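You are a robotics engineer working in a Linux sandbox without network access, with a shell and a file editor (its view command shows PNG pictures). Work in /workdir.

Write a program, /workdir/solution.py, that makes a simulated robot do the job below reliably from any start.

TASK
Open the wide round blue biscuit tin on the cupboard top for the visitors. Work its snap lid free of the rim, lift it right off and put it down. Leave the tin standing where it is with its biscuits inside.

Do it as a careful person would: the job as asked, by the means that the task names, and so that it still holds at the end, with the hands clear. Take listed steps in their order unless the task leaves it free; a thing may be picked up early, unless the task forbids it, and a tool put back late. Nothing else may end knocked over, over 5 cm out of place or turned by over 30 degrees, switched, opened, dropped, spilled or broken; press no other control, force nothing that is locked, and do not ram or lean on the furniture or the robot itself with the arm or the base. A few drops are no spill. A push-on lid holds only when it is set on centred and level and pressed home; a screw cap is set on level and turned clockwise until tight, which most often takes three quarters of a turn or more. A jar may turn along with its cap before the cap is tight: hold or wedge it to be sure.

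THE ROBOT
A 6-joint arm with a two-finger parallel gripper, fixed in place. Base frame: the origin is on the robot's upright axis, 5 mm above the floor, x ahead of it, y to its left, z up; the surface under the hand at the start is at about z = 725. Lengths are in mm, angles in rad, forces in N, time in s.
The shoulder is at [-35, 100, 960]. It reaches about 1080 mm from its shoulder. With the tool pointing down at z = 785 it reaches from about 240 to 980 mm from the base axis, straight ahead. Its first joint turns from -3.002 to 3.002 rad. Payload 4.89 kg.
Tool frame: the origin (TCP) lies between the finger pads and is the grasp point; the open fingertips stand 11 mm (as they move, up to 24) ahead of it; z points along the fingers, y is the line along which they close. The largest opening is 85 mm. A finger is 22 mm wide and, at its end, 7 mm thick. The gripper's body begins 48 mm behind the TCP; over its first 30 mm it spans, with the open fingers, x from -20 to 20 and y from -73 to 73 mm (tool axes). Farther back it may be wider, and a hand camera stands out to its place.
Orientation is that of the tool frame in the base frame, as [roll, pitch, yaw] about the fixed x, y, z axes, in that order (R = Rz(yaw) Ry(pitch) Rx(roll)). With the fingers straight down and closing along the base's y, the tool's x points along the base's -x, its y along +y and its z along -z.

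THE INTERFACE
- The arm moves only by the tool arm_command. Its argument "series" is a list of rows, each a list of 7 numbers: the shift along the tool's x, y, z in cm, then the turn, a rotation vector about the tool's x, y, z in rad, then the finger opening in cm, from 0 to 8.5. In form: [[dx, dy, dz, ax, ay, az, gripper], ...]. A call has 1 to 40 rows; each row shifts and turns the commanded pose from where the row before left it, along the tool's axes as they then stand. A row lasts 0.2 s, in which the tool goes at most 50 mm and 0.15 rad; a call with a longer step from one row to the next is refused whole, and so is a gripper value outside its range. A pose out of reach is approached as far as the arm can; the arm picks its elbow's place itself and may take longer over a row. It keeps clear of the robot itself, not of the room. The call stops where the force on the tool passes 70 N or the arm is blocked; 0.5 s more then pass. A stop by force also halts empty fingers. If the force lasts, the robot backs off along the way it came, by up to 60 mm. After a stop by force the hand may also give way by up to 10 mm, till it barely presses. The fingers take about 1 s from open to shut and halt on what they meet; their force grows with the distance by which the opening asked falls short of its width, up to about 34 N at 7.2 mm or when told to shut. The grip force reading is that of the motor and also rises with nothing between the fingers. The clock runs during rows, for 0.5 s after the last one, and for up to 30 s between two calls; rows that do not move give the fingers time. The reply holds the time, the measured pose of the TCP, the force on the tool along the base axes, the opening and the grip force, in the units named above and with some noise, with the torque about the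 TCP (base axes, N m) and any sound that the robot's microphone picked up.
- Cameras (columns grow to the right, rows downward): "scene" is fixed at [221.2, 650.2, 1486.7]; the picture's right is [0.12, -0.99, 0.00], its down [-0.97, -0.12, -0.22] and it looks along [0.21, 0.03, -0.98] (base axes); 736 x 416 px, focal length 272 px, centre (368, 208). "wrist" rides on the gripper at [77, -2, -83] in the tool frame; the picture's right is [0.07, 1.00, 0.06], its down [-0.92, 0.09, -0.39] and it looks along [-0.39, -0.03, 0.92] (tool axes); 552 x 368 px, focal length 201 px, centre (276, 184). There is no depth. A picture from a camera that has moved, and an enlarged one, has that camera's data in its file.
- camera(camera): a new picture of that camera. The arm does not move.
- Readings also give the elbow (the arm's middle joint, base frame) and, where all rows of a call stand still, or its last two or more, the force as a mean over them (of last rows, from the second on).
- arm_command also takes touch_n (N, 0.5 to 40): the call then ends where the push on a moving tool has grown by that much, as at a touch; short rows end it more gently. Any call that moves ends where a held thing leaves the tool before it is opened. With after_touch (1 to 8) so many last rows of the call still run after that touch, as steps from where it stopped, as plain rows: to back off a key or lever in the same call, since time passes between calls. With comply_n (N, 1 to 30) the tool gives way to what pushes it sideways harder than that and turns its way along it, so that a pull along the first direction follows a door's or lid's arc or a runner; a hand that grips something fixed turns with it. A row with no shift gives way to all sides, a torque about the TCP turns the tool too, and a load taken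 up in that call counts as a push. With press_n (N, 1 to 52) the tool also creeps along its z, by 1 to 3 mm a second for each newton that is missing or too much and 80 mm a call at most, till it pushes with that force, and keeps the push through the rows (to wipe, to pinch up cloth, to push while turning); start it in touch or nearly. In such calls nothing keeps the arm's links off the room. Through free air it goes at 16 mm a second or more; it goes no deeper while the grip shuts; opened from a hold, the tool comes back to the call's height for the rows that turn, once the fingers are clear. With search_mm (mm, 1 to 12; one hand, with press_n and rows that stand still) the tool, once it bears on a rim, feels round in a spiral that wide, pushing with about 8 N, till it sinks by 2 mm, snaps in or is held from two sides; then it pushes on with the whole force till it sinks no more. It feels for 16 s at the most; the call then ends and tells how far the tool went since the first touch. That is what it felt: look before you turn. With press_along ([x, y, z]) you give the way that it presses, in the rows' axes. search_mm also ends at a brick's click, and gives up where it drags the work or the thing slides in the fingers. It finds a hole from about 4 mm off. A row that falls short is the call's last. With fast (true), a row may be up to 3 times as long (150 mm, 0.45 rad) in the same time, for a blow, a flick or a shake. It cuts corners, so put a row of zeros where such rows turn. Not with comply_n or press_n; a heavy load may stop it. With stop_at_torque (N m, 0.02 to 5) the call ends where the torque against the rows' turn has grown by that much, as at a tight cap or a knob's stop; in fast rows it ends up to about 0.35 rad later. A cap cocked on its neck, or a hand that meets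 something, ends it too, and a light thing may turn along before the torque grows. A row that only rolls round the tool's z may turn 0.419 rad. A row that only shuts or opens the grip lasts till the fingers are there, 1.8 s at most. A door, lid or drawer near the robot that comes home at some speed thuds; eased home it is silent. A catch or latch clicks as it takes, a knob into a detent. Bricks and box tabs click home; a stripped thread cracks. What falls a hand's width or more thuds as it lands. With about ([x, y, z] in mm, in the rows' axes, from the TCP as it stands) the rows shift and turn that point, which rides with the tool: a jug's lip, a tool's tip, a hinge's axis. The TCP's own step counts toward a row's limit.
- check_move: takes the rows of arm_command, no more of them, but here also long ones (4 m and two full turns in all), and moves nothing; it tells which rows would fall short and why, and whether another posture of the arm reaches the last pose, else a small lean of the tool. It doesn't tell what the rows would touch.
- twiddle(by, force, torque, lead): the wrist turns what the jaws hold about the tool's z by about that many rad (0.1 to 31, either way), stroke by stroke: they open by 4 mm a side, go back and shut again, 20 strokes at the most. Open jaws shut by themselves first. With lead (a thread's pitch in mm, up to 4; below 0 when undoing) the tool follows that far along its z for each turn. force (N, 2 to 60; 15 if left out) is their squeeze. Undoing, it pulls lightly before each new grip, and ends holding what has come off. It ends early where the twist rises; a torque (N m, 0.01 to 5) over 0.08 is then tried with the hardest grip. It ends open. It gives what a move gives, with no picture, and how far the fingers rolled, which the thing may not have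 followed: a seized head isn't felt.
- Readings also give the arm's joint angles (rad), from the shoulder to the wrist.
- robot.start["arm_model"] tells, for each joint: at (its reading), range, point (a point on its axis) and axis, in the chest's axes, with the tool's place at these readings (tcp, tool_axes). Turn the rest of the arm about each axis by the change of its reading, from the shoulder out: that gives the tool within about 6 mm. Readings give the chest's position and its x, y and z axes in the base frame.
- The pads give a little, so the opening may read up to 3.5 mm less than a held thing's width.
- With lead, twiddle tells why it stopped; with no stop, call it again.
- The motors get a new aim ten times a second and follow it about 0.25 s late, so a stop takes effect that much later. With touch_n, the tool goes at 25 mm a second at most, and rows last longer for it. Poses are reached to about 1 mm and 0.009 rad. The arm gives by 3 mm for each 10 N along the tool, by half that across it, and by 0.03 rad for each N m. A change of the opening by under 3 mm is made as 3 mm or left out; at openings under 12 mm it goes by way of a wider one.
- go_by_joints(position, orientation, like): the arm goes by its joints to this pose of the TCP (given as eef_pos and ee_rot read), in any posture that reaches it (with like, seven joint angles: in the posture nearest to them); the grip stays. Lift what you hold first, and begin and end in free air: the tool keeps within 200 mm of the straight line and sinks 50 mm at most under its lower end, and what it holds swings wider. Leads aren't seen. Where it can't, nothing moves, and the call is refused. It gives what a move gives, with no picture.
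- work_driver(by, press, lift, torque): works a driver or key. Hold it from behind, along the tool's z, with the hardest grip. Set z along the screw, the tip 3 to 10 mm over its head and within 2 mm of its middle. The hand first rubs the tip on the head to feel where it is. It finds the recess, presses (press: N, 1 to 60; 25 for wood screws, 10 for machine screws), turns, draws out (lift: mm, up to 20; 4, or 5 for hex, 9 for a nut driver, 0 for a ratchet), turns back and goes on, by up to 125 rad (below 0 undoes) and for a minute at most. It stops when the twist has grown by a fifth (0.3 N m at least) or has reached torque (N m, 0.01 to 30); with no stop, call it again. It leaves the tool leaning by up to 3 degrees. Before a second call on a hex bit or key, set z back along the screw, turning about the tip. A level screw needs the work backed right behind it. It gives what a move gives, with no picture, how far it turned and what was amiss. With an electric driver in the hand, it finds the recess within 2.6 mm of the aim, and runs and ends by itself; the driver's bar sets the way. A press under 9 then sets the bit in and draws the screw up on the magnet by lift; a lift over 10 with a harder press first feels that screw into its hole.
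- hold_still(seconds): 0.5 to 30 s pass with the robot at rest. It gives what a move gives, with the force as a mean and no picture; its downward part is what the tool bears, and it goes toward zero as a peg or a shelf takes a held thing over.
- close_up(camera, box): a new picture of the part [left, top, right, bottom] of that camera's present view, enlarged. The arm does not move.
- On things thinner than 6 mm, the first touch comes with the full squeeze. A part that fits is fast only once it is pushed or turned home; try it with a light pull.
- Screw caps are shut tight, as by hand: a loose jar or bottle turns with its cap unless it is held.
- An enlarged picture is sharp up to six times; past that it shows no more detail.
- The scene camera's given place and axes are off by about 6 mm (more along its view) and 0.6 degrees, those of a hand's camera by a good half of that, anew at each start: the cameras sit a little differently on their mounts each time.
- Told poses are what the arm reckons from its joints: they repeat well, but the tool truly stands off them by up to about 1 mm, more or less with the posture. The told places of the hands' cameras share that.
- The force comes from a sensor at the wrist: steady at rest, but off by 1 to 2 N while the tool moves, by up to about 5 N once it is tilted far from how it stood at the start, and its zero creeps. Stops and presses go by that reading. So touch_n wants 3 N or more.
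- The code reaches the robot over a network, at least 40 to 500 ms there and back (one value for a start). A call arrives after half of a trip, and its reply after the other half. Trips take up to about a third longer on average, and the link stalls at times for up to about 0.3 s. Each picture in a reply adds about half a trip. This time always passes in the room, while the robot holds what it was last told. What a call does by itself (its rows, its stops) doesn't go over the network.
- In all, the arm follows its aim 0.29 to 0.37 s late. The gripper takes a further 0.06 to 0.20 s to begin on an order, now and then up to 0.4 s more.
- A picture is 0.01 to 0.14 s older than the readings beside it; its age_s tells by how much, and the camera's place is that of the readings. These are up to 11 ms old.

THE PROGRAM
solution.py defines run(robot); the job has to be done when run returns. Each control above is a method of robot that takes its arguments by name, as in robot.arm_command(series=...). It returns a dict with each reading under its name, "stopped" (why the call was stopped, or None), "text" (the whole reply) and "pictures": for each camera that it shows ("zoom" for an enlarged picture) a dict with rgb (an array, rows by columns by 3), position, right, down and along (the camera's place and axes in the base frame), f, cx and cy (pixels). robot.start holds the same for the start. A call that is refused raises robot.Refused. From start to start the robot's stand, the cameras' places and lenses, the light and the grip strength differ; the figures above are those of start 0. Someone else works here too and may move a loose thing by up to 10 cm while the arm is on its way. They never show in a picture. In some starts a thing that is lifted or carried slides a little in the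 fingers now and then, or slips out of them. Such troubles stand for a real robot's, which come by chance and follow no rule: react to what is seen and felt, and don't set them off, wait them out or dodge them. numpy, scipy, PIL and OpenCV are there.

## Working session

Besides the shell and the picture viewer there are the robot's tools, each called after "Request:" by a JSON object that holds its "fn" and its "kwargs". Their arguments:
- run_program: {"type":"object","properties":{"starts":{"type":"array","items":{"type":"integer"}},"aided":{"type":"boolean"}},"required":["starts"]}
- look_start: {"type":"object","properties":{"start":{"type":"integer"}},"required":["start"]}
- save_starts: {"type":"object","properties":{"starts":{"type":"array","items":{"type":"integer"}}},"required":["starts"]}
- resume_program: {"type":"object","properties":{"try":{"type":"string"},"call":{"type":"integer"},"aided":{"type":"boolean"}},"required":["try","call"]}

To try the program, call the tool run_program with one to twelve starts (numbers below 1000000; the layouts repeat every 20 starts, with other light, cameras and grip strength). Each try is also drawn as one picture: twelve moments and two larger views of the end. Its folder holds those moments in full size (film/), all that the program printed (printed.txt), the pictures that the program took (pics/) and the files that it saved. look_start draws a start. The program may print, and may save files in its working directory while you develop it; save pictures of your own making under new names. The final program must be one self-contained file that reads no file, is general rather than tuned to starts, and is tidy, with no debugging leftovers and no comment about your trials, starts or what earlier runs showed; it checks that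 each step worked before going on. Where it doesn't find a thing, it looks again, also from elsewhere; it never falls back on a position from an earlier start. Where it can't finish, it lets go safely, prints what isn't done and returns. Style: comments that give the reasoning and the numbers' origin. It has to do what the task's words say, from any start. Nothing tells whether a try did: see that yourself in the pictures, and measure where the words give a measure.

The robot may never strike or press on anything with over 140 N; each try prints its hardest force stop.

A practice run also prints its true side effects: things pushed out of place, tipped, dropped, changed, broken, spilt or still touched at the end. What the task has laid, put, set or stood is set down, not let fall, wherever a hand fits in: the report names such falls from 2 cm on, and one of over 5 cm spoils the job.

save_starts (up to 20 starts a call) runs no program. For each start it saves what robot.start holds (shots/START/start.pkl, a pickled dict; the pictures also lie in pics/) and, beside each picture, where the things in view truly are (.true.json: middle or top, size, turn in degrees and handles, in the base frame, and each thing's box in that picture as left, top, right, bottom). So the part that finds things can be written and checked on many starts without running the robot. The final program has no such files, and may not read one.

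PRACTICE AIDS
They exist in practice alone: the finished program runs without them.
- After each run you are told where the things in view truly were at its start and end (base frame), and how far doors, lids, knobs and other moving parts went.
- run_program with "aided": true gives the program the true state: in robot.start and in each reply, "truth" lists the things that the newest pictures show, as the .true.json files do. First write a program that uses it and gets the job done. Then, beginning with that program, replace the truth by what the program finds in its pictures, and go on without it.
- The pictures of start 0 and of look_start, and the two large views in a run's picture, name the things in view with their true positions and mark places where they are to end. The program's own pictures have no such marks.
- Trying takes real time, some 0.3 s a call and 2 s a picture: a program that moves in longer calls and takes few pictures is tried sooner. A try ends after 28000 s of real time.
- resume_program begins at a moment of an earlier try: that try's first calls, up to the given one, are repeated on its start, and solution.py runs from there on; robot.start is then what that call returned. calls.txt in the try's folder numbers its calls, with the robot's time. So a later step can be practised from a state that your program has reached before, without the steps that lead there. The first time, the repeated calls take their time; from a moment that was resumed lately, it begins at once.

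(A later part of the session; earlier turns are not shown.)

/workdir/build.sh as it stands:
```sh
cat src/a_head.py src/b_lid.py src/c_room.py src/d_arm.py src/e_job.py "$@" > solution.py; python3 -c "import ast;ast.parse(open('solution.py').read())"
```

```bash
cd /workdir && sh build.sh && wc solution.py && cat solution.py
```

```text
  949  5634 43027 solution.py
"""Take the snap lid off the blue biscuit tin and set it down on the cupboard top.

The lid is far wider than the jaws, so it is handled by the knob in its middle:
  1. find the tin, measure its lid from close by and feel for the lid's height;
  2. map the crowded top for a free place as large as the lid;
  3. grip the knob and pull the lid out of its snap, weighing that the tin stays down;
  4. carry it over the other things, lower it by feel and let go;
  5. look that the tin stands open and that the lid lies where it was put.
Lengths are in mm, angles in rad and forces in N; the frame is the base frame
unless a comment says otherwise.
"""
from dataclasses import dataclass, replace

import cv2
import numpy as np
from scipy import ndimage
from scipy.optimize import least_squares
from scipy.spatial.transform import Rotation

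UP = np.array([0.0, 0.0, 1.0])

# Nominal sizes. They only seed the searches: the lid's place and radius and the
# top's height are measured anew by the hand camera and by touch.
TOP_Z = 725.0         # the cupboard top, as the robot's description gives it
TIN_HEIGHT = 85.0     # from the top up to the shut lid's outline (its rounded upper edge)
LID_RADIUS = 99.5     # of that outline
SKIRT = 14.0          # from the outline down to the edge that the lid stands on
KNOB_RADIUS = 11.0
KNOB_RISE = 16.0      # from the outline up to the middle of the knob's chrome cap


class Unfinished(Exception):
    """A step could not be done; the text says which."""


def unit(v):
    return v / np.maximum(np.linalg.norm(v, axis=-1, keepdims=True), 1e-9)


def rotation(vector):
    return Rotation.from_rotvec(vector).as_matrix()


def turn_between(a, b):
    """The shortest rotation that takes direction a to direction b."""
    return Rotation.align_vectors([b], [a])[0].as_matrix()


def disc(radius):
    """A round kernel; the radius is in cells."""
    r = int(np.ceil(radius))
    return (np.hypot(*np.mgrid[-r:r + 1, -r:r + 1]) <= radius).astype(np.uint8)


def mean_over_ring(image, inner, outer):
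    """At each cell, the mean of the image between two radii (in cells) round it."""
    r = int(np.ceil(outer))
    distance = np.hypot(*np.mgrid[-r:r + 1, -r:r + 1])
    kernel = ((distance >= inner) & (distance <= outer)).astype(np.float32)
    return cv2.filter2D(image.astype(np.float32), -1, kernel / kernel.sum(),
                        borderType=cv2.BORDER_CONSTANT)


# ------------------------------------------------------------------ pictures

class View:
    """A picture with its camera's geometry."""

    def __init__(self, picture, tool_axes=None):
        self.rgb = np.asarray(picture["rgb"], np.float32)
        self.f = picture["f"]
        # Array indices count from the first pixel's middle, cx and cy from its corner.
        self.middle = np.array([picture["cx"], picture["cy"]]) - 0.5
        self.told_place = np.array(picture["position"], float)
        self.told_axes = np.array([picture[k] for k in ("right", "down", "along")], float)
        self.tool_axes = tool_axes
        self.place, self.axes = self.told_place, self.told_axes
        red, green, blue = np.moveaxis(cv2.GaussianBlur(self.rgb, (0, 0), 0.7), 2, 0)
        # Blue less red is high on the tin and about zero or below on wood, walls, chrome
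        # and the black fingers. It mixes linearly, so edges are found between pixels.
        self.blueness = blue - red
        # Blue is 1.7 to 3.5 times red on the lid, by sheen and colour cast, and at most about
        # equal to it on grey things. The added 6 keeps grain in the dark from passing.
        self.blue = (blue > 1.22 * red + 6) & (blue > 1.05 * green)
        # The towel's checks have no sheen, so they pass a test that no grey floor does.
        self.deep_blue = (blue > 1.5 * red + 6) & (blue > 1.12 * green)

    def correct(self, mount):
        """Apply a hand camera's mounting error: a shift and a turn, in tool axes."""
        self.place = self.told_place + self.tool_axes @ mount[:3]
        self.axes = self.told_axes @ rotation(self.tool_axes @ mount[3:]).T
        return self

    def project(self, points):
        """Pixels (column, row) of points; far outside for those behind the camera."""
        local = (points - self.place) @ self.axes.T
        depth = local[..., 2:]
        pixels = self.middle + self.f * local[..., :2] / np.maximum(depth, 1.0)
        return np.where(depth > 1.0, pixels, -1e4)

    def rays(self, pixels):
        flat = (pixels - self.middle) / self.f
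        return unit(flat @ self.axes[:2] + self.axes[2])

    def on_plane(self, pixels, point, normal):
        rays = self.rays(pixels)
        reach = (point - self.place) @ normal / (rays @ normal)
        return self.place + rays * np.expand_dims(reach, -1)

    def clear_of_fingers(self, points):
        """Which points a hand camera sees past the line of the open fingertips."""
        local = (points - self.place) @ self.tool_axes
        # The tips' near edge lies 66 mm across and 94 mm ahead of the camera; 10 mm are spare.
        return -local[..., 0] < local[..., 2] * 56 / 94

    def sample(self, image, points, outside=np.nan):
        """What the image shows at a two-dimensional array of points."""
        pixels = np.clip(self.project(points), -1e4, 1e4).astype(np.float32)
        return cv2.remap(image.astype(np.float32), pixels[..., 0], pixels[..., 1],
                         cv2.INTER_LINEAR, borderValue=(outside,) * 4)


class Grid:
    """A level square of cells, on which pictures are laid out to scale."""

    def __init__(self, centre, half_width, cell):
        steps = np.arange(-half_width, half_width + cell, cell)
        self.cell = cell
        self.xy = np.stack(np.meshgrid(centre[0] + steps, centre[1] + steps, indexing="ij"), -1)

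    def at(self, z):
        return np.dstack([self.xy, np.full(self.xy.shape[:2], z)])

    def distance(self, point):
        return np.linalg.norm(self.xy - point[:2], axis=-1)

    def distance_to(self, mask):
        return self.cell * cv2.distanceTransform((~mask).astype(np.uint8), cv2.DIST_L2,
                                                 cv2.DIST_MASK_PRECISE)

    def patches(self, mask, least_area):
        """The mask without its patches of less than that many square mm."""
        labels, _ = ndimage.label(mask, np.ones((3, 3)))
        return mask & (np.bincount(labels.ravel())[labels] * self.cell ** 2 >= least_area)

    def best(self, score):
        """The place and the value of the highest score."""
        index = np.unravel_index(np.argmax(score), score.shape)
        return self.xy[index], score[index]


# ------------------------------------------------------------ finding the lid

@dataclass
class Lid:
    centre: np.ndarray    # the middle of its outline
    normal: np.ndarray
    radius: float = LID_RADIUS

    @property
    def knob(self):
        return self.centre + KNOB_RISE * self.normal

    @property
    def tilt(self):
        return float(np.arccos(np.clip(self.normal[2], -1, 1)))

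    def spokes(self, count):
        angles = np.linspace(0, 2 * np.pi, count, endpoint=False)
        flat = np.stack([np.cos(angles), np.sin(angles), np.zeros(count)], -1)
        return flat @ turn_between(UP, self.normal).T


def blue_discs(view, z):
    """Rough places of lid-sized patches of plain blue at height z, as (score, place).

    The checked towel is only about half blue and the mug is too small. Blue that goes
    on past the lid's size counts against a patch, and a spot in its middle (the knob)
    counts for it: that ranks the robot's own blue caps below the tin.
    """
    grid = Grid((0, 0), 1150, 5.0)    # all that the arm can reach
    blue = view.sample(view.blue, grid.at(z), outside=0)
    r = LID_RADIUS / grid.cell
    filled = mean_over_ring(blue, 0.3 * r, 0.9 * r)
    score = (filled - 0.6 * mean_over_ring(blue, 1.15 * r, 1.5 * r)
             + 0.5 * np.minimum(1 - mean_over_ring(blue, 0, 0.25 * r), 0.2))
    score[filled < 0.72] = 0
    found = []
    for _ in range(3):
        xy, value = grid.best(score)
        if value < 0.5:
            break
        found.append((float(value), np.array([*xy, z])))
        score[grid.distance(xy) < 2 * LID_RADIUS] = 0
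    return found


def knob_pixels(view):
    """The middles of compact spots that lie in plain blue, as the chrome knob does."""
    count, labels, stats, middles = cv2.connectedComponentsWithStats(
        (~view.blue).astype(np.uint8), connectivity=4)
    rows, columns = np.indices(labels.shape)
    found = []
    for i in range(1, count):
        width, height, area = stats[i, 2:]
        size = max(width, height) / 2
        # The knob's size in the picture when it is from 700 to 70 mm away.
        if not (1 / 700 < size / (view.f * KNOB_RADIUS) < 1 / 70
                and min(width, height) > 0.8 * size and area > 0.5 * width * height):
            continue
        distance = np.hypot(columns - middles[i, 0], rows - middles[i, 1])
        if view.blue[(distance > 1.4 * size) & (distance < 3.5 * size)].mean() > 0.85:
            found.append((middles[i], size))
    return found


def knob_near(view, point, within):
    """The pixel of the knob if it shows within that many mm of the point, else None."""
    scale = view.f / ((point - view.place) @ view.axes[2])    # pixels per mm
    spots = [(np.linalg.norm(pixel - view.project(point)) / scale, tuple(pixel))
             for pixel, size in knob_pixels(view) if 0.6 < size / scale / KNOB_RADIUS < 1.5]
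    return np.array(min(spots)[1]) if spots and min(spots)[0] < within else None


def triangulate_knob(first, second):
    """The knob's place from two views, or None if no two spots' rays meet in one."""
    best, least = None, 6.0    # the mounting error lets rays miss by a few mm
    for pixel_a, size in knob_pixels(first):
        for pixel_b, _ in knob_pixels(second):
            a, b = first.rays(pixel_a), second.rays(pixel_b)
            s, t = np.linalg.lstsq(np.stack([a, -b], 1), second.place - first.place,
                                   rcond=None)[0]
            on_a, on_b = first.place + s * a, second.place + t * b
            miss = np.linalg.norm(on_a - on_b)
            radius = size * s * (a @ first.axes[2]) / first.f
            if miss < least and 0.6 < radius / KNOB_RADIUS < 1.5:
                best, least = (on_a + on_b) / 2, miss
    return best


def lid_round_knob(views, knob, radius):
    """The lid under this knob, at the lean (up to 45 degrees) that suits the views best."""
    def fit(lid):
        spokes = lid.spokes(48)[:, None]
        score = -0.05 * lid.tilt    # level, where the pictures leave it open
        for view in views:
            blue = view.sample(view.blue, lid.centre + spokes * radii, outside=0.5)
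            score += (1.5 * blue[:, :2].mean() - blue[:, 2].mean()) / len(views)
        return score

    radii = radius * np.array([[0.75], [0.95], [1.06]])
    slopes = np.arange(-0.7, 0.71, 0.07)
    normals = [np.array([x, y, np.sqrt(1 - x * x - y * y)])
               for x in slopes for y in slopes if np.hypot(x, y) < 0.71]
    return max((Lid(knob - KNOB_RISE * n, n, radius) for n in normals), key=fit)


SPOKES = 120


def outline_pixels(view, lid, span):
    """Where the blue ends along spokes of the lid, within span mm of its expected edge."""
    pixel = np.linalg.norm(lid.centre - view.place) / view.f    # about one pixel, in mm
    side = 8    # samples, four pixels: beyond the blur of an edge
    step = pixel / 2
    count = int(span / step) + side + 1
    radii = lid.radius + step * np.arange(-count, count + 1)
    spokes = lid.spokes(SPOKES)
    points = lid.centre + spokes[:, None] * radii[:, None]
    blueness = view.sample(view.blueness, points)
    blue = view.sample(view.blue, points, outside=0) > 0.5
    edges = []
    for spoke, values, is_blue in zip(spokes, blueness, blue):
        ends = [k for k in np.flatnonzero(is_blue[:-1] & ~is_blue[1:])
                if side <= k < len(radii) - side - 1 and is_blue[k - side:k].all()]
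        if not ends:
            continue
        k = min(ends, key=lambda end: abs(end - count))
        window = values[k - side:k + side + 2]
        drops = np.maximum(-np.diff(window), 0) ** 2
        if np.isfinite(drops).all() and drops.sum() > 0:
            offset = drops @ np.arange(-side, side + 1) / drops.sum() + 0.5
            edges.append(lid.centre + spoke * (radii[k] + step * offset))
    return view.project(np.reshape(edges, (-1, 3)))


def fit_lid(views, lid, mount, calibrate=False, held=False):
    """Fit the lid's outline and knob to hand-camera views.

    With calibrate, the radius and the camera's mounting error are fitted too, which
    takes views with the hand turned different ways. A held lid's knob is half hidden,
    so it is instead taken to be near where it was gripped.
    Returns the lid, the mounting error and, for the worst view, the share of the
    outline that was found where the fit has it.
    """
    seed, lean = lid, turn_between(UP, lid.normal)
    knobs = [None if held else knob_near(view, seed.knob, 20) for view in views]

    def unpack(x):
        normal = lean @ unit(np.array([x[3], x[4], 1.0]))
        radius, error = (x[5], x[6:]) if calibrate else (seed.radius, mount)
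        for view in views:
            view.correct(error)
        return Lid(seed.knob + x[:3] - KNOB_RISE * normal, normal, radius), error

    def misses(view, pixels, lid):
        """How far outline pixels lie off the lid's edge, in pixels."""
        spokes = unit(view.on_plane(pixels, lid.centre, lid.normal) - lid.centre)
        edge = view.project(lid.centre + lid.radius * spokes)
        outward = unit(view.project(lid.centre + (lid.radius + 1) * spokes) - edge)
        return np.sum((pixels - edge) * outward, axis=-1)

    def residuals(x):
        lid, error = unpack(x)
        # The square root of a Cauchy loss: fingers, towel checks and the tin's own side
        # give false edges, which must not pull on the fit.
        off = np.concatenate([misses(v, p, lid) for v, p in zip(views, outlines)])
        parts = [np.sign(off) * scale * np.sqrt(np.log1p((off / scale) ** 2))]
        parts += [1.5 * (view.project(lid.knob) - pixel)
                  for view, pixel in zip(views, knobs) if pixel is not None]
        parts.append(x[:3] / (2.0 if held else 50.0))
        if calibrate:
            # The mount is told to about 3.5 mm and 0.006 rad; edges are good to 0.5 pixel.
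            parts.append(0.5 * error / np.repeat([3.5, 0.006], 3))
        return np.concatenate(parts)

    x = np.concatenate([np.zeros(5), [seed.radius], mount]) if calibrate else np.zeros(5)
    for span, scale in ((25, 4.0), (12, 1.5), (5, 0.7)):
        outlines = [outline_pixels(view, unpack(x)[0], span) for view in views]
        x = least_squares(residuals, x, x_scale="jac", max_nfev=30).x
    lid, error = unpack(x)
    share = min(np.sum(np.abs(misses(v, p, lid)) < 1.5) for v, p in zip(views, outlines))
< truncated lines 335-627 >
... hand_axes(place, lean=lean))

    def look(self):
        picture = self.robot.camera(camera="wrist")["pictures"]["wrist"]
        return View(picture, self.arm.axes).correct(self.mount)

    def look_from(self, xy, lean=0.0):
        self.hover(xy, lean)
        return self.look()

    def look_twice(self, xy, lean=0.0):
        """Two views from 90 mm apart, over a point."""
        aside = 45 * np.cross(UP, outward(xy))[:2]
        return [self.look_from(xy[:2] + side * aside, lean) for side in (1, -1)]

    # -- finding the tin and a place for its lid

    def find_tin(self):
        """The rough place of the tin's knob.

        The scene camera only tells which way to look first, as it also sees the robot's
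        blue caps. The hand looks that way from 600 mm out, short of the wall, and goes
        further only to what it has seen itself. Failing that, it scans the robot's front.
        """
        lid_z = TOP_Z + TIN_HEIGHT
        scene = View(self.robot.start["pictures"]["scene"])
        hints = [place for _, place in blue_discs(scene, lid_z) if place[0] > 0]
        x, y, _ = (hints + [self.arm.place])[0]
        if np.hypot(*self.arm.place[:2]) < NEAREST:
            self.hover(self.arm.place)    # out from the body before swinging round it
        for turn in (0.0, 0.5, 1.0, 0.25, -0.5, -1.0):
            bearing = np.clip(np.arctan2(y, x) + turn, -1.0, np.pi / 2)
            view = self.look_from(600 * np.array([np.cos(bearing), np.sin(bearing)]), lean=0.4)
            for _, place in blue_discs(view, lid_z):
                knob = triangulate_knob(*self.look_twice(place - 40 * outward(place)))
                if knob is not None:
                    return knob
        raise Unfinished("the blue tin was not found")

    def find_knob_near(self, place):
        """Look for the knob round where it was last known, then from nearer and to both sides."""
        out = outward(place)
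        aside = np.cross(UP, out)
        for offset in (-40 * out, -160 * out, -200 * out - 130 * aside, -200 * out + 130 * aside):
            knob = triangulate_knob(*self.look_twice(place + offset))
            if knob is not None and knob[2] > self.top_z:
                return knob
        raise Unfinished("the lid's knob is nowhere to be seen on the cupboard")

    def locate_lid(self, knob):
        """The exact pose of the lid with this knob; it is followed if someone moves it."""
        for _ in range(4):
            lid = self.measure_lid(knob)
            if lid is not None and self.tin is None:
                lid = self.feel_height(lid)
            if lid is not None:
                if not self.opened:
                    self.tin = lid.centre
                return lid
            knob = self.find_knob_near(knob)
        raise Unfinished("the lid could not be made out from close by")

    def measure_lid(self, knob):
        """The lid's pose from close by, or None if it is not (or did not stay) there.

        The first time, the hand turns through 100 degrees between the views. The camera's
        mounting error turns with it while the lid does not, which tells the two apart.
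        The hand stays within the lid's outline, where nothing else can stand.
        """
        first_time = self.tin is None
        views = [self.look_from(knob)]
        pixel = knob_near(views[0], knob, 20)
        if pixel is None:
            return None
        knob = views[0].on_plane(pixel, knob, UP)
        close = knob + 95 * UP
        for twist in (-1.8, -0.9, 0.0) if first_time else (-0.9, 0.0):
            self.descend_to(close, hand_axes(close, twist))
            views.append(self.look())
            if knob_near(views[-1], knob, 20) is None:
                return None
        lid = lid_round_knob(views, knob, self.radius)
        lid, mount, share = fit_lid(views, lid, self.mount, calibrate=first_time)
        if share < (0.5 if first_time else 0.3):
            return None
        self.mount, self.radius = mount, lid.radius
        return lid

    def descend_to(self, place, axes, speed=220.0):
        """Reach a pose among the things on the top from straight above."""
        if np.linalg.norm((self.arm.place - place)[:2]) > 15:
            self.rise()
            above = np.array([*place[:2], self.top_z + LOOK_HEIGHT])
            self.go(above, hand_axes(above))
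        self.go(place, axes, speed)

    def straddle(self, lid):
        """Bring the half open fingertips round the knob, 16 mm short of the lid's face.

        Returns where the TCP will be as they touch that face, or None if the knob has
        gone or something is in the way.
        """
        # The lean that the top of the lift needs is taken now, so that the lid stays level.
        lifted = np.array([*lid.centre[:2], self.top_z + CARRY_HEIGHT + TOUCH_HEIGHT + TIP_GAP])
        axes = turn_between(UP, lid.normal) @ hand_axes(lifted)
        # Leaning, the pads still have to meet the knob's head, 15 mm ahead of the TCP,
        # and one corner of the 22 mm wide tips comes lower.
        sine = np.linalg.norm(np.cross(axes[:, 2], lid.normal))
        corner = 11 * sine - 7 * (1 - np.sqrt(1 - sine ** 2))
        touching = lid.centre + (TOUCH_HEIGHT - 15 + corner) * lid.normal - 15 * axes[:, 2]

        self.descend_to(touching + 85 * lid.normal, axes)
        self.arm.asked_opening = ROUND_KNOB
        self.go(touching + 40 * lid.normal, axes, speed=100)
        if knob_near(self.look(), lid.knob, 4) is None:
            return None
        arrived = self.arm.move(touching + 16 * lid.normal, axes, speed=25, touch=4)
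        return touching if arrived else None

    def feel_height(self, lid):
        """The lid at its height by touch, or None if it is not met.

        No turn of the hand shows the camera's error along the tool (up to 10 mm);
        a light touch on the shut lid does.
        """
        touching = self.straddle(lid)
        if touching is None or self.arm.move(touching - 14 * lid.normal, speed=5, touch=3):
            return None
        error = (self.arm.place - touching)[2]
        self.mount[2] -= error
        self.top_z = lid.centre[2] + error - TIN_HEIGHT * lid.radius / LID_RADIUS
        self.go(self.arm.place + 30 * UP, speed=60)
        return replace(lid, centre=lid.centre + error * UP)

    def find_spots(self):
        """Places for the lid, best first: where it bears on the wood, then the roomiest.

        The hand looks over the top to either side of the tin, from near the robot so as to
        stay off the wall, and then from above the widest gaps that it has seen.
        """
        for turn in (-0.3, -0.6, 0.0, 0.3):
            views = self.look_twice(NEAREST * rotation(turn * UP) @ outward(self.tin), lean=0.3)
            afar = RoomMap(*views, self.top_z)
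            # From afar, part of a gap is hidden; so one that looks too small may do.
            maps = [RoomMap(*self.look_twice(gap), self.top_z)
                    for gap, room in (afar.roomiest_on_wood(), afar.roomiest())
                    if room > 0.8 * self.radius]
            spots = []
            for xy, room in [m.roomiest_on_wood() for m in maps] + [m.roomiest() for m in maps]:
                if room >= self.radius + SPARE_ROOM and all(
                        np.linalg.norm(xy - other) > 30 for other in spots):
                    spots.append(xy)
            if spots:
                return spots
        raise Unfinished("there is no room to put the lid down, so it was left on")

    # -- taking the lid off

    def grip(self, lid):
        """Take the knob between the fingertips; True if it is held."""
        arm = self.arm
        touching = self.straddle(lid)
        if touching is None:
            return False
        arm.move(touching + TIP_GAP * lid.normal, speed=10, touch=3)
        self.empty_load = arm.load()
        arm.set_fingers(2 * KNOB_RADIUS + 5)    # close in first, so the pads don't strike it
        arm.set_fingers(0.0)
        if not self.knob_between_fingers():
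            arm.set_fingers(ROUND_KNOB)
            return False
        self.hold(lid)
        return True

    def knob_between_fingers(self):
        return 1.2 * KNOB_RADIUS < self.arm.opening < 2.6 * KNOB_RADIUS

    def hold(self, lid):
        axes = self.arm.axes
        self.in_hand = Lid((lid.centre - self.arm.place) @ axes, lid.normal @ axes, lid.radius)

    @property
    def held(self):
        """The held lid, in the base frame."""
        lid, axes = self.in_hand, self.arm.axes
        return Lid(self.arm.place + axes @ lid.centre, axes @ lid.normal, lid.radius)

    def check_hold(self):
        if self.in_hand is not None and not self.knob_between_fingers():
            self.in_hand = None
            self.arm.set_fingers(ROUND_KNOB)
            raise Slipped

    def look_at_held(self):
        """See how the lid sits in the fingers now: the round knob lets it swivel."""
        lid, _, share = fit_lid([self.look()], self.held, self.mount, held=True)
        if share > 0.3:    # the fingers hide a quarter, and blue behind it some more
            self.hold(lid)
        else:
            self.arm.send([REST] * 3)
            self.check_hold()

    def work_free(self):
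        """Pull the lid out of its snap and clear of the rim, with the tin staying down.

        A pull of 6 mm parts the snap against the tin's own weight. If the tin comes along
        instead, it is set back, the lid is rocked in its seat, and the next pull is brisker.
        """
        arm = self.arm
        seat, axes, normal = arm.place, arm.axes, self.held.normal
        self.opened = True
        for speed in (5, 15, 30, 60):
            arm.move(seat + 6 * normal, axes, speed)
            if arm.load() - self.empty_load < LID_LOAD:
                # Slowly while the skirt still overlaps the rim, and weigh once more above it.
                arm.move(seat + (SKIRT + 6) * normal, axes, speed=15)
                load = arm.load() - self.empty_load
                self.check_hold()
                if load < LID_LOAD:
                    return
            self.check_hold()
            arm.move(seat, axes, speed=10)
            for axis in ([1, 0, 0], [-1, 0, 0], [0, 1, 0], [0, -1, 0], [0, 0, 0]):
                arm.move(seat, axes @ rotation(0.03 * np.array(axis)), speed=10)
        raise Unfinished("the lid does not come out of its snap without lifting the tin")

    # -- putting the lid down

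    def pose_for_lid(self, xy, height):
        """The tool's pose that has the held lid level, its outline that high over the top."""
        centre = np.array([xy[0], xy[1], self.top_z + height])
        axes = turn_between(self.held.normal, UP) @ self.arm.axes
        axes = within_reach(centre - axes @ self.in_hand.centre, axes)
        return centre - axes @ self.in_hand.centre, axes

    def carry_to(self, xy):
        """Take the held lid straight up, and then over everything to above a point."""
        for over in (self.held.centre, xy):
            self.go(*self.pose_for_lid(over, CARRY_HEIGHT), speed=130)
            self.look_at_held()

    def lower(self, xy, height):
        """Lower the lid by feel until it is borne; True if that is at the height expected.

        It goes down in stages, with a look after each. A lid that has swivelled is set
        level again; one that is stopped or tips twice in a stage has something under it.
        """
        above = CARRY_HEIGHT
        for level in np.linspace(CARRY_HEIGHT, height + 25, 5)[1:]:
            for _ in range(2):
                arrived = self.arm.move(*self.pose_for_lid(xy, level), speed=25, touch=4)
                self.check_hold()
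                self.look_at_held()
                if arrived and self.held.tilt < 0.06:
                    break
                self.go(*self.pose_for_lid(xy, above), speed=60)
                self.look_at_held()
            else:
                return False
            above = level
        for _ in range(3):
            borne = not self.arm.move(*self.pose_for_lid(xy, height - 10), speed=10, touch=5)
            self.check_hold()
            self.look_at_held()
            # The towel under it adds up to 6 mm, and the heights are good to about 4.
            if borne and self.held.centre[2] < self.top_z + height + 11:
                return True
            self.go(*self.pose_for_lid(xy, above), speed=40)
            self.look_at_held()
        return False

    def put_down(self, spots):
        """Set the lid down at the first spot that is still free; returns it as it lies."""
        for spot in spots * 2:    # twice, as a slide in the fingers can feel like an obstacle
            self.carry_to(spot)
            if self.lower(spot, SKIRT):
                lid = self.held
                self.let_go()
                return lid
        raise Unfinished("no place was free for the lid")

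    def let_go(self):
        """Open just past the knob, so that no fingertip scrapes the lid, and draw back."""
        self.in_hand = None
        self.arm.set_fingers(2 * KNOB_RADIUS + 12)
        self.go(self.arm.place + 30 * UP, speed=60)
        self.rise()

    def check_result(self, lid):
        """See that the tin stands open in its place, and that the lid lies where it was left."""
        view = self.look_from(self.tin)
        grid = Grid(self.tin, 200, 2.0)
        mouth = grid.at(self.tin[2])
        if view.sample(view.blue, mouth, outside=0)[grid.distance(self.tin) < 70].mean() > 0.5:
            raise Unfinished("the tin still looks shut")
        edges = steepness(view.sample(view.blueness, mouth, outside=0), grid.cell)
        r = self.radius / grid.cell
        rim, _ = grid.best(mean_over_ring(np.sqrt(edges), r - 2, r + 1))
        if np.linalg.norm(rim - self.tin[:2]) > 20:
            raise Unfinished("the lid is off and set down, but the tin is not seen in its place")
        # This look comes last, as it also takes the hand away from over the biscuits.
        if knob_near(self.look_from(lid.centre), lid.knob, 20) is None:
            raise Unfinished("the lid is off, but is not seen where it was set down")
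        print("The tin stands open in its place, and its lid lies on the cupboard top.")

    def give_up(self):
        """Leave things safe: a lid still held goes back onto the tin, and the hand goes up."""
        if self.in_hand is not None:
            if np.linalg.norm(self.held.centre - self.tin) > 10:
                self.carry_to(self.tin)
                self.lower(self.tin, self.tin[2] - self.top_z)
            self.let_go()
        self.rise()


def run(robot):
    job = Job(robot)
    try:
        job.run()
    except (Unfinished, robot.Refused) as trouble:
        print(f"Not done: {trouble}.")
        try:
            job.give_up()
        except (Unfinished, Slipped, robot.Refused):
            print("The hand could not be cleared either, and stays where it is.")
```

```bash
cd /workdir && sed -n 333,630p solution.py
```

```text
    return lid, error, share / SPOKES


# --------------------------------------------------- finding room for the lid

def blur(image, cells):
    return cv2.GaussianBlur(image, (0, 0), cells)


def steepness(image, cell):
    return np.hypot(*np.gradient(image, cell))


def joined_to(mask, seeds):
    """Those patches of the mask that hold a seed."""
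    labels, _ = ndimage.label(mask, np.ones((3, 3)))
    return mask & np.isin(labels, labels[seeds])


def smoothed(image):
    """Without the finest grain, but with its edges kept."""
    return blur(cv2.medianBlur(image, 5), 1.2)


class Ground:
    """One view laid out on the cupboard top, its cells sorted into wood, cloth and the rest.

    Sheen and shade change the wood's colour too much to go by that alone. But wood is
    smooth, while things (clear bottles too) and the top's own borders show sharp edges.
    The folded towel lies flat, a few mm thick, and so counts as ground.
    """

    def __init__(self, view, grid, top_z):
        def shaped(mask, how, radius):
            return cv2.morphologyEx(mask.astype(np.uint8), how, disc(radius / grid.cell)) > 0

        rgb = view.sample(view.rgb, grid.at(top_z))
        self.seen = shaped(np.isfinite(rgb[..., 0]) & view.clear_of_fingers(grid.at(top_z)),
                           cv2.MORPH_ERODE, 10)
        colour = np.log(np.nan_to_num(rgb) + 8)    # differences of logs ignore brightness
        grey = colour.mean(axis=2)
        warmth = smoothed(colour[..., 0] - colour[..., 2])
        # Red against green parts wood from a cream wall. Grain hardly shows in it, so it
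        # can count threefold.
        redness = 3 * smoothed(colour[..., 0] - colour[..., 1])

        # The checks are about 22 mm wide and the white stripes 10: closing by 12 mm joins
        # the checks, and blue that holds a disc of 18 mm radius is a tin, lid or mug.
        blue = view.sample(view.deep_blue, grid.at(top_z), outside=0) > 0.5
        plain = shaped(blue, cv2.MORPH_OPEN, 18)
        checked = shaped(blue, cv2.MORPH_CLOSE, 12) & ~plain
        checked = grid.patches(shaped(checked, cv2.MORPH_OPEN, 12), 100 ** 2)
        # Blur pales the outermost row of checks; it is still bluer than red.
        checked |= (warmth < -0.05) & (grid.distance_to(checked) < 35) & ~plain
        self.cloth = shaped(checked, cv2.MORPH_CLOSE, 12)
        # The towel's hem, a white stripe and its shadow reach 18 mm past its last checks.
        off_cloth = grid.distance_to(self.cloth) > 18

        # An edge is a change of 2.4 % a mm that somewhere along it grows to 6 %: grain and
        # shadows stay under 5. What comes up to the hem is taken to go on across it.
        slope = np.linalg.norm([steepness(image, grid.cell)
                                for image in (smoothed(grey), warmth, redness)], axis=0)
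        edges = joined_to((slope > 0.024) & off_cloth & self.seen, slope > 0.06)
        edges = grid.patches(edges, 18 ** 2)
        self.edges = edges | (~off_cloth & ~self.cloth & (grid.distance_to(edges) < 12))

        # Wood is the browner of the two sorts of smooth surface (Otsu's split). The top is
        # what of it touches the tin or the towel.
        brown = np.clip(100 * (warmth + redness), 0, 255).astype(np.uint8)
        smooth = self.seen & off_cloth & ~self.edges & ~blue
        split = cv2.threshold(brown[smooth], 0, 255, cv2.THRESH_OTSU)[0]
        self.top = joined_to(shaped((brown > split) | ~off_cloth, cv2.MORPH_OPEN, 10),
                             grid.distance_to(plain | checked) < 15)

        pattern = np.clip(blur(grey, 1.0) - blur(grey, 4.0), -0.05, 0.05)
        self.pattern = pattern * (grid.distance_to(self.edges | ~self.seen) > 16)


class RoomMap:
    """The radius of free, flat ground round each point of the top, as two views agree on it."""

    def __init__(self, first, second, top_z):
        self.grid = grid = Grid(first.place, 560, 2.0)
        a, b = Ground(first, grid, top_z), Ground(second, grid, top_z)
        self.from_cloth = grid.distance_to(a.cloth | b.cloth)
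        free = ((a.top & a.seen) | (b.top & b.seen)) & ~a.edges & ~b.edges
        self.room = grid.distance_to(~free)

        def under_lid(image):
            return mean_over_ring(image, 0, LID_RADIUS / grid.cell)

        # Only at the top's own level do grain and checks fall on the same cells in both
        # views. The added term, a contrast of 1 %, keeps a blank wall from passing by chance.
        level = under_lid(a.pattern * b.pattern) / (
            under_lid((a.pattern ** 2 + b.pattern ** 2) * a.seen * b.seen) / 2 + 0.01 ** 2)
        self.room[level < 0.35] = 0

    def best(self, enough, allowed=True):
        """The point with the most room, and that room.

        Among points with enough room the one nearest the middle of the mapped ground wins,
        so that a border too faint to be seen cannot draw the lid out over it.
        """
        middle = np.average(self.grid.xy.reshape(-1, 2), 0, self.room.ravel() + 1e-9)
        score = np.minimum(self.room * allowed, enough) - 0.02 * self.grid.distance(middle)
        xy, _ = self.grid.best(score)
        return xy, (self.room * allowed)[self.grid.distance(xy) == 0][0]

    def roomiest(self):
        return self.best(LID_RADIUS + 45)

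    def roomiest_on_wood(self):
        """With its middle off the towel, the lid comes to bear on the top itself."""
        return self.best(LID_RADIUS + 16, self.from_cloth > 8)


# ------------------------------------------------------------------- the arm

REST = (np.zeros(3), np.zeros(3))


def outward(place):
    """The level direction from the robot toward a place."""
    return unit(np.array([place[0], place[1], 0.0]))


def stretch(place, axes):
    """Shoulder to wrist for a pose of the tool; the straight arm spans 817 mm.

    From the arm's model: the first joint's axis meets the shoulder's at (60, 0, 960),
    the hand lies 133 mm beside the arm's plane, and the wrist is 242 mm behind the TCP
    and 100 mm to the robot's side of the tool's axis.
    """
    lean = np.arcsin(axes[:, 2] @ outward(place))
    x, y, z = place - 242 * axes[:, 2] - [60, 0, 960]
    in_plane = np.sqrt(max(x * x + y * y - 133 ** 2, 0))
    return np.hypot(in_plane - 100 * np.cos(lean), z - 100 * np.sin(lean))


def hand_axes(place, twist=0.0, lean=0.0):
    """Tool axes with the fingers down and, at no twist, the camera on the robot's side.

    High over the far tin an upright hand is out of reach. So the fingers lean outward,
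    which draws the wrist in, as far as it takes to keep the elbow a little bent.
    """
    out = outward(place)
    upright = rotation((np.arctan2(out[1], out[0]) + twist) * UP) @ np.diag([-1.0, 1.0, -1.0])
    for angle in np.arange(lean, 0.8, 0.02):
        axes = rotation(angle * np.cross(out, UP)) @ upright
        if stretch(place, axes) < 805:
            return axes
    raise Unfinished("the place is out of the arm's reach")


def within_reach(place, axes):
    """These tool axes if the arm reaches the place with them, else ones with which it does."""
    return axes if stretch(place, axes) < 810 else hand_axes(place)


class Arm:
    """Straight moves in the base frame, and the newest readings."""

    def __init__(self, robot):
        self.robot = robot
        self.reply = robot.start
        self.asked_opening = 85.0

    @property
    def place(self):
        return np.array(self.reply["eef_pos"], float)

    @property
    def axes(self):
        return Rotation.from_euler("xyz", self.reply["ee_rot"]).as_matrix()

    @property
    def opening(self):
        return self.reply["opening"]

    @property
    def met_something(self):
        # At rest in free air the sensor reads 5 N at the most.
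        return ("force" in str(self.reply["stopped"])
                or np.linalg.norm(self.reply["contact_force"]) > 10)

    def send(self, steps, **options):
        """Run rows of (shift in mm, turn), 40 to a call, until one call is stopped."""
        rows = [[float(v) for v in (*np.divide(shift, 10), *turn, self.asked_opening / 10)]
                for shift, turn in steps]
        for first in range(0, len(rows), 40):
            self.reply = self.robot.arm_command(series=rows[first:first + 40], **options)
            if self.reply["stopped"]:
                break

    def move(self, place, axes=None, speed=220.0, touch=None):
        """Go straight toward a pose at up to speed (mm/s); True if the tool got there.

        Quick moves ease in and out, so that a held lid is not jerked. Two rows of rest
        follow, as the arm lags and pictures and readings want it still.
        """
        start = self.axes
        shift = np.asarray(place, float) - self.place
        turn = Rotation.from_matrix(start.T @ (start if axes is None else axes)).as_rotvec()
        turn_a_row = min(0.14, max(0.02, speed / 1500))
        rows = max(np.linalg.norm(shift) / (0.2 * speed), np.linalg.norm(turn) / turn_a_row, 1)
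        if speed > 30:
            done = (1 - np.cos(np.linspace(0, np.pi, int(np.ceil(rows * np.pi / 2)) + 1))) / 2
        else:
            done = np.linspace(0, 1, int(np.ceil(rows)) + 1)
        steps = [((start @ rotation(a * turn)).T @ shift * (b - a), turn * (b - a))
                 for a, b in zip(done, done[1:])]
        self.send(steps + [REST] * 2, **({"touch_n": touch} if touch else {}))
        # A move that falls short of reach is not told as a stop, so the place is checked too.
        return not self.reply["stopped"] and np.linalg.norm(self.place - place) < 5

    def set_fingers(self, opening):
        self.asked_opening = opening
        self.send([REST] * 2)

    def load(self):
        """The downward force on the tool at rest; differences are good to about 0.5 N."""
        self.reply = self.robot.hold_still(seconds=0.8)
        return -self.reply.get("mean force", self.reply["contact_force"])[2]


# ------------------------------------------------------------------- the job

LOOK_HEIGHT = 355.0   # TCP over the top when looking: the tips clear the bottles by 120 mm
CARRY_HEIGHT = 285.0  # lid over the top: bottles of 216 mm, the skirt, and 55 mm for a sag
NEAREST = 500.0       # from the base axis; inside of 460 mm the elbow may meet the robot's body
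ROUND_KNOB = 40.0     # finger opening that passes the knob with 9 mm a side
TOUCH_HEIGHT = 26.7   # TCP over the outline when, so opened, the tips meet the lid's face
TIP_GAP = 3.0         # left under the tips, which come 1.5 mm further forward as they shut
LID_LOAD = 4.7        # N; midway between the lid's weight (under 3) and the shut tin's (over 6)
SPARE_ROOM = 6.0      # round a lid on the map, where blur already widens things by 10 mm


class Slipped(Exception):
    """The lid has left the fingers."""


class Job:
    def __init__(self, robot):
        self.robot = robot
        self.arm = Arm(robot)
        self.mount = np.zeros(6)    # the hand camera's mounting error
        self.top_z = TOP_Z
        self.radius = LID_RADIUS
        self.tin = None             # the shut lid's centre, once it has been touched
        self.opened = False         # whether the lid has been out of its seat
        self.in_hand = None         # the held lid, in the tool's frame
        self.empty_load = 0.0       # the force sensor's zero, taken just before gripping

    def run(self):
        lid = self.locate_lid(self.find_tin())
        # The held lid hides all that is under it, so its place is chosen just before gripping.
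        spots = self.find_spots()
        for _ in range(5):
            if self.grip(lid):
                try:
                    self.work_free()
                    self.check_result(self.put_down(spots))
                    return
                except Slipped:
                    print("The lid slipped out of the fingers; looking for it again.")
            lid = self.locate_lid(self.find_knob_near(self.arm.place))
        raise Unfinished("the knob could not be gripped and kept hold of")

    # -- moving and looking

    def go(self, place, axes=None, speed=220.0):
        """A move through free air, which has to arrive; it is not tried again against a push."""
        for _ in range(2):
            arrived = self.arm.move(place, axes, speed)
            self.check_hold()
            if arrived:
                return
            if self.arm.met_something:
                break
        raise Unfinished("the arm was stopped or fell short on its way")

    def rise(self):
        """Take the empty hand straight up to where nothing is in its way, and open it."""
        place = np.array([*self.arm.place[:2], self.top_z + LOOK_HEIGHT])
        if self.arm.place[2] < place[2] - 20:
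            self.go(place, within_reach(place, self.arm.axes))
        self.arm.asked_opening = 85.0

    def hover(self, xy, lean=0.0):
        """Bring the empty hand high over a point, or as near to that as the body allows."""
        self.rise()
        place = max(np.hypot(*xy[:2]), NEAREST) * outward(xy) + (self.top_z + LOOK_HEIGHT) * UP
        self.go(place, hand_axes(place, lean=lean))

    def look(self):
        picture = self.robot.camera(camera="wrist")["pictures"]["wrist"]
        return View(picture, self.arm.axes).correct(self.mount)
```

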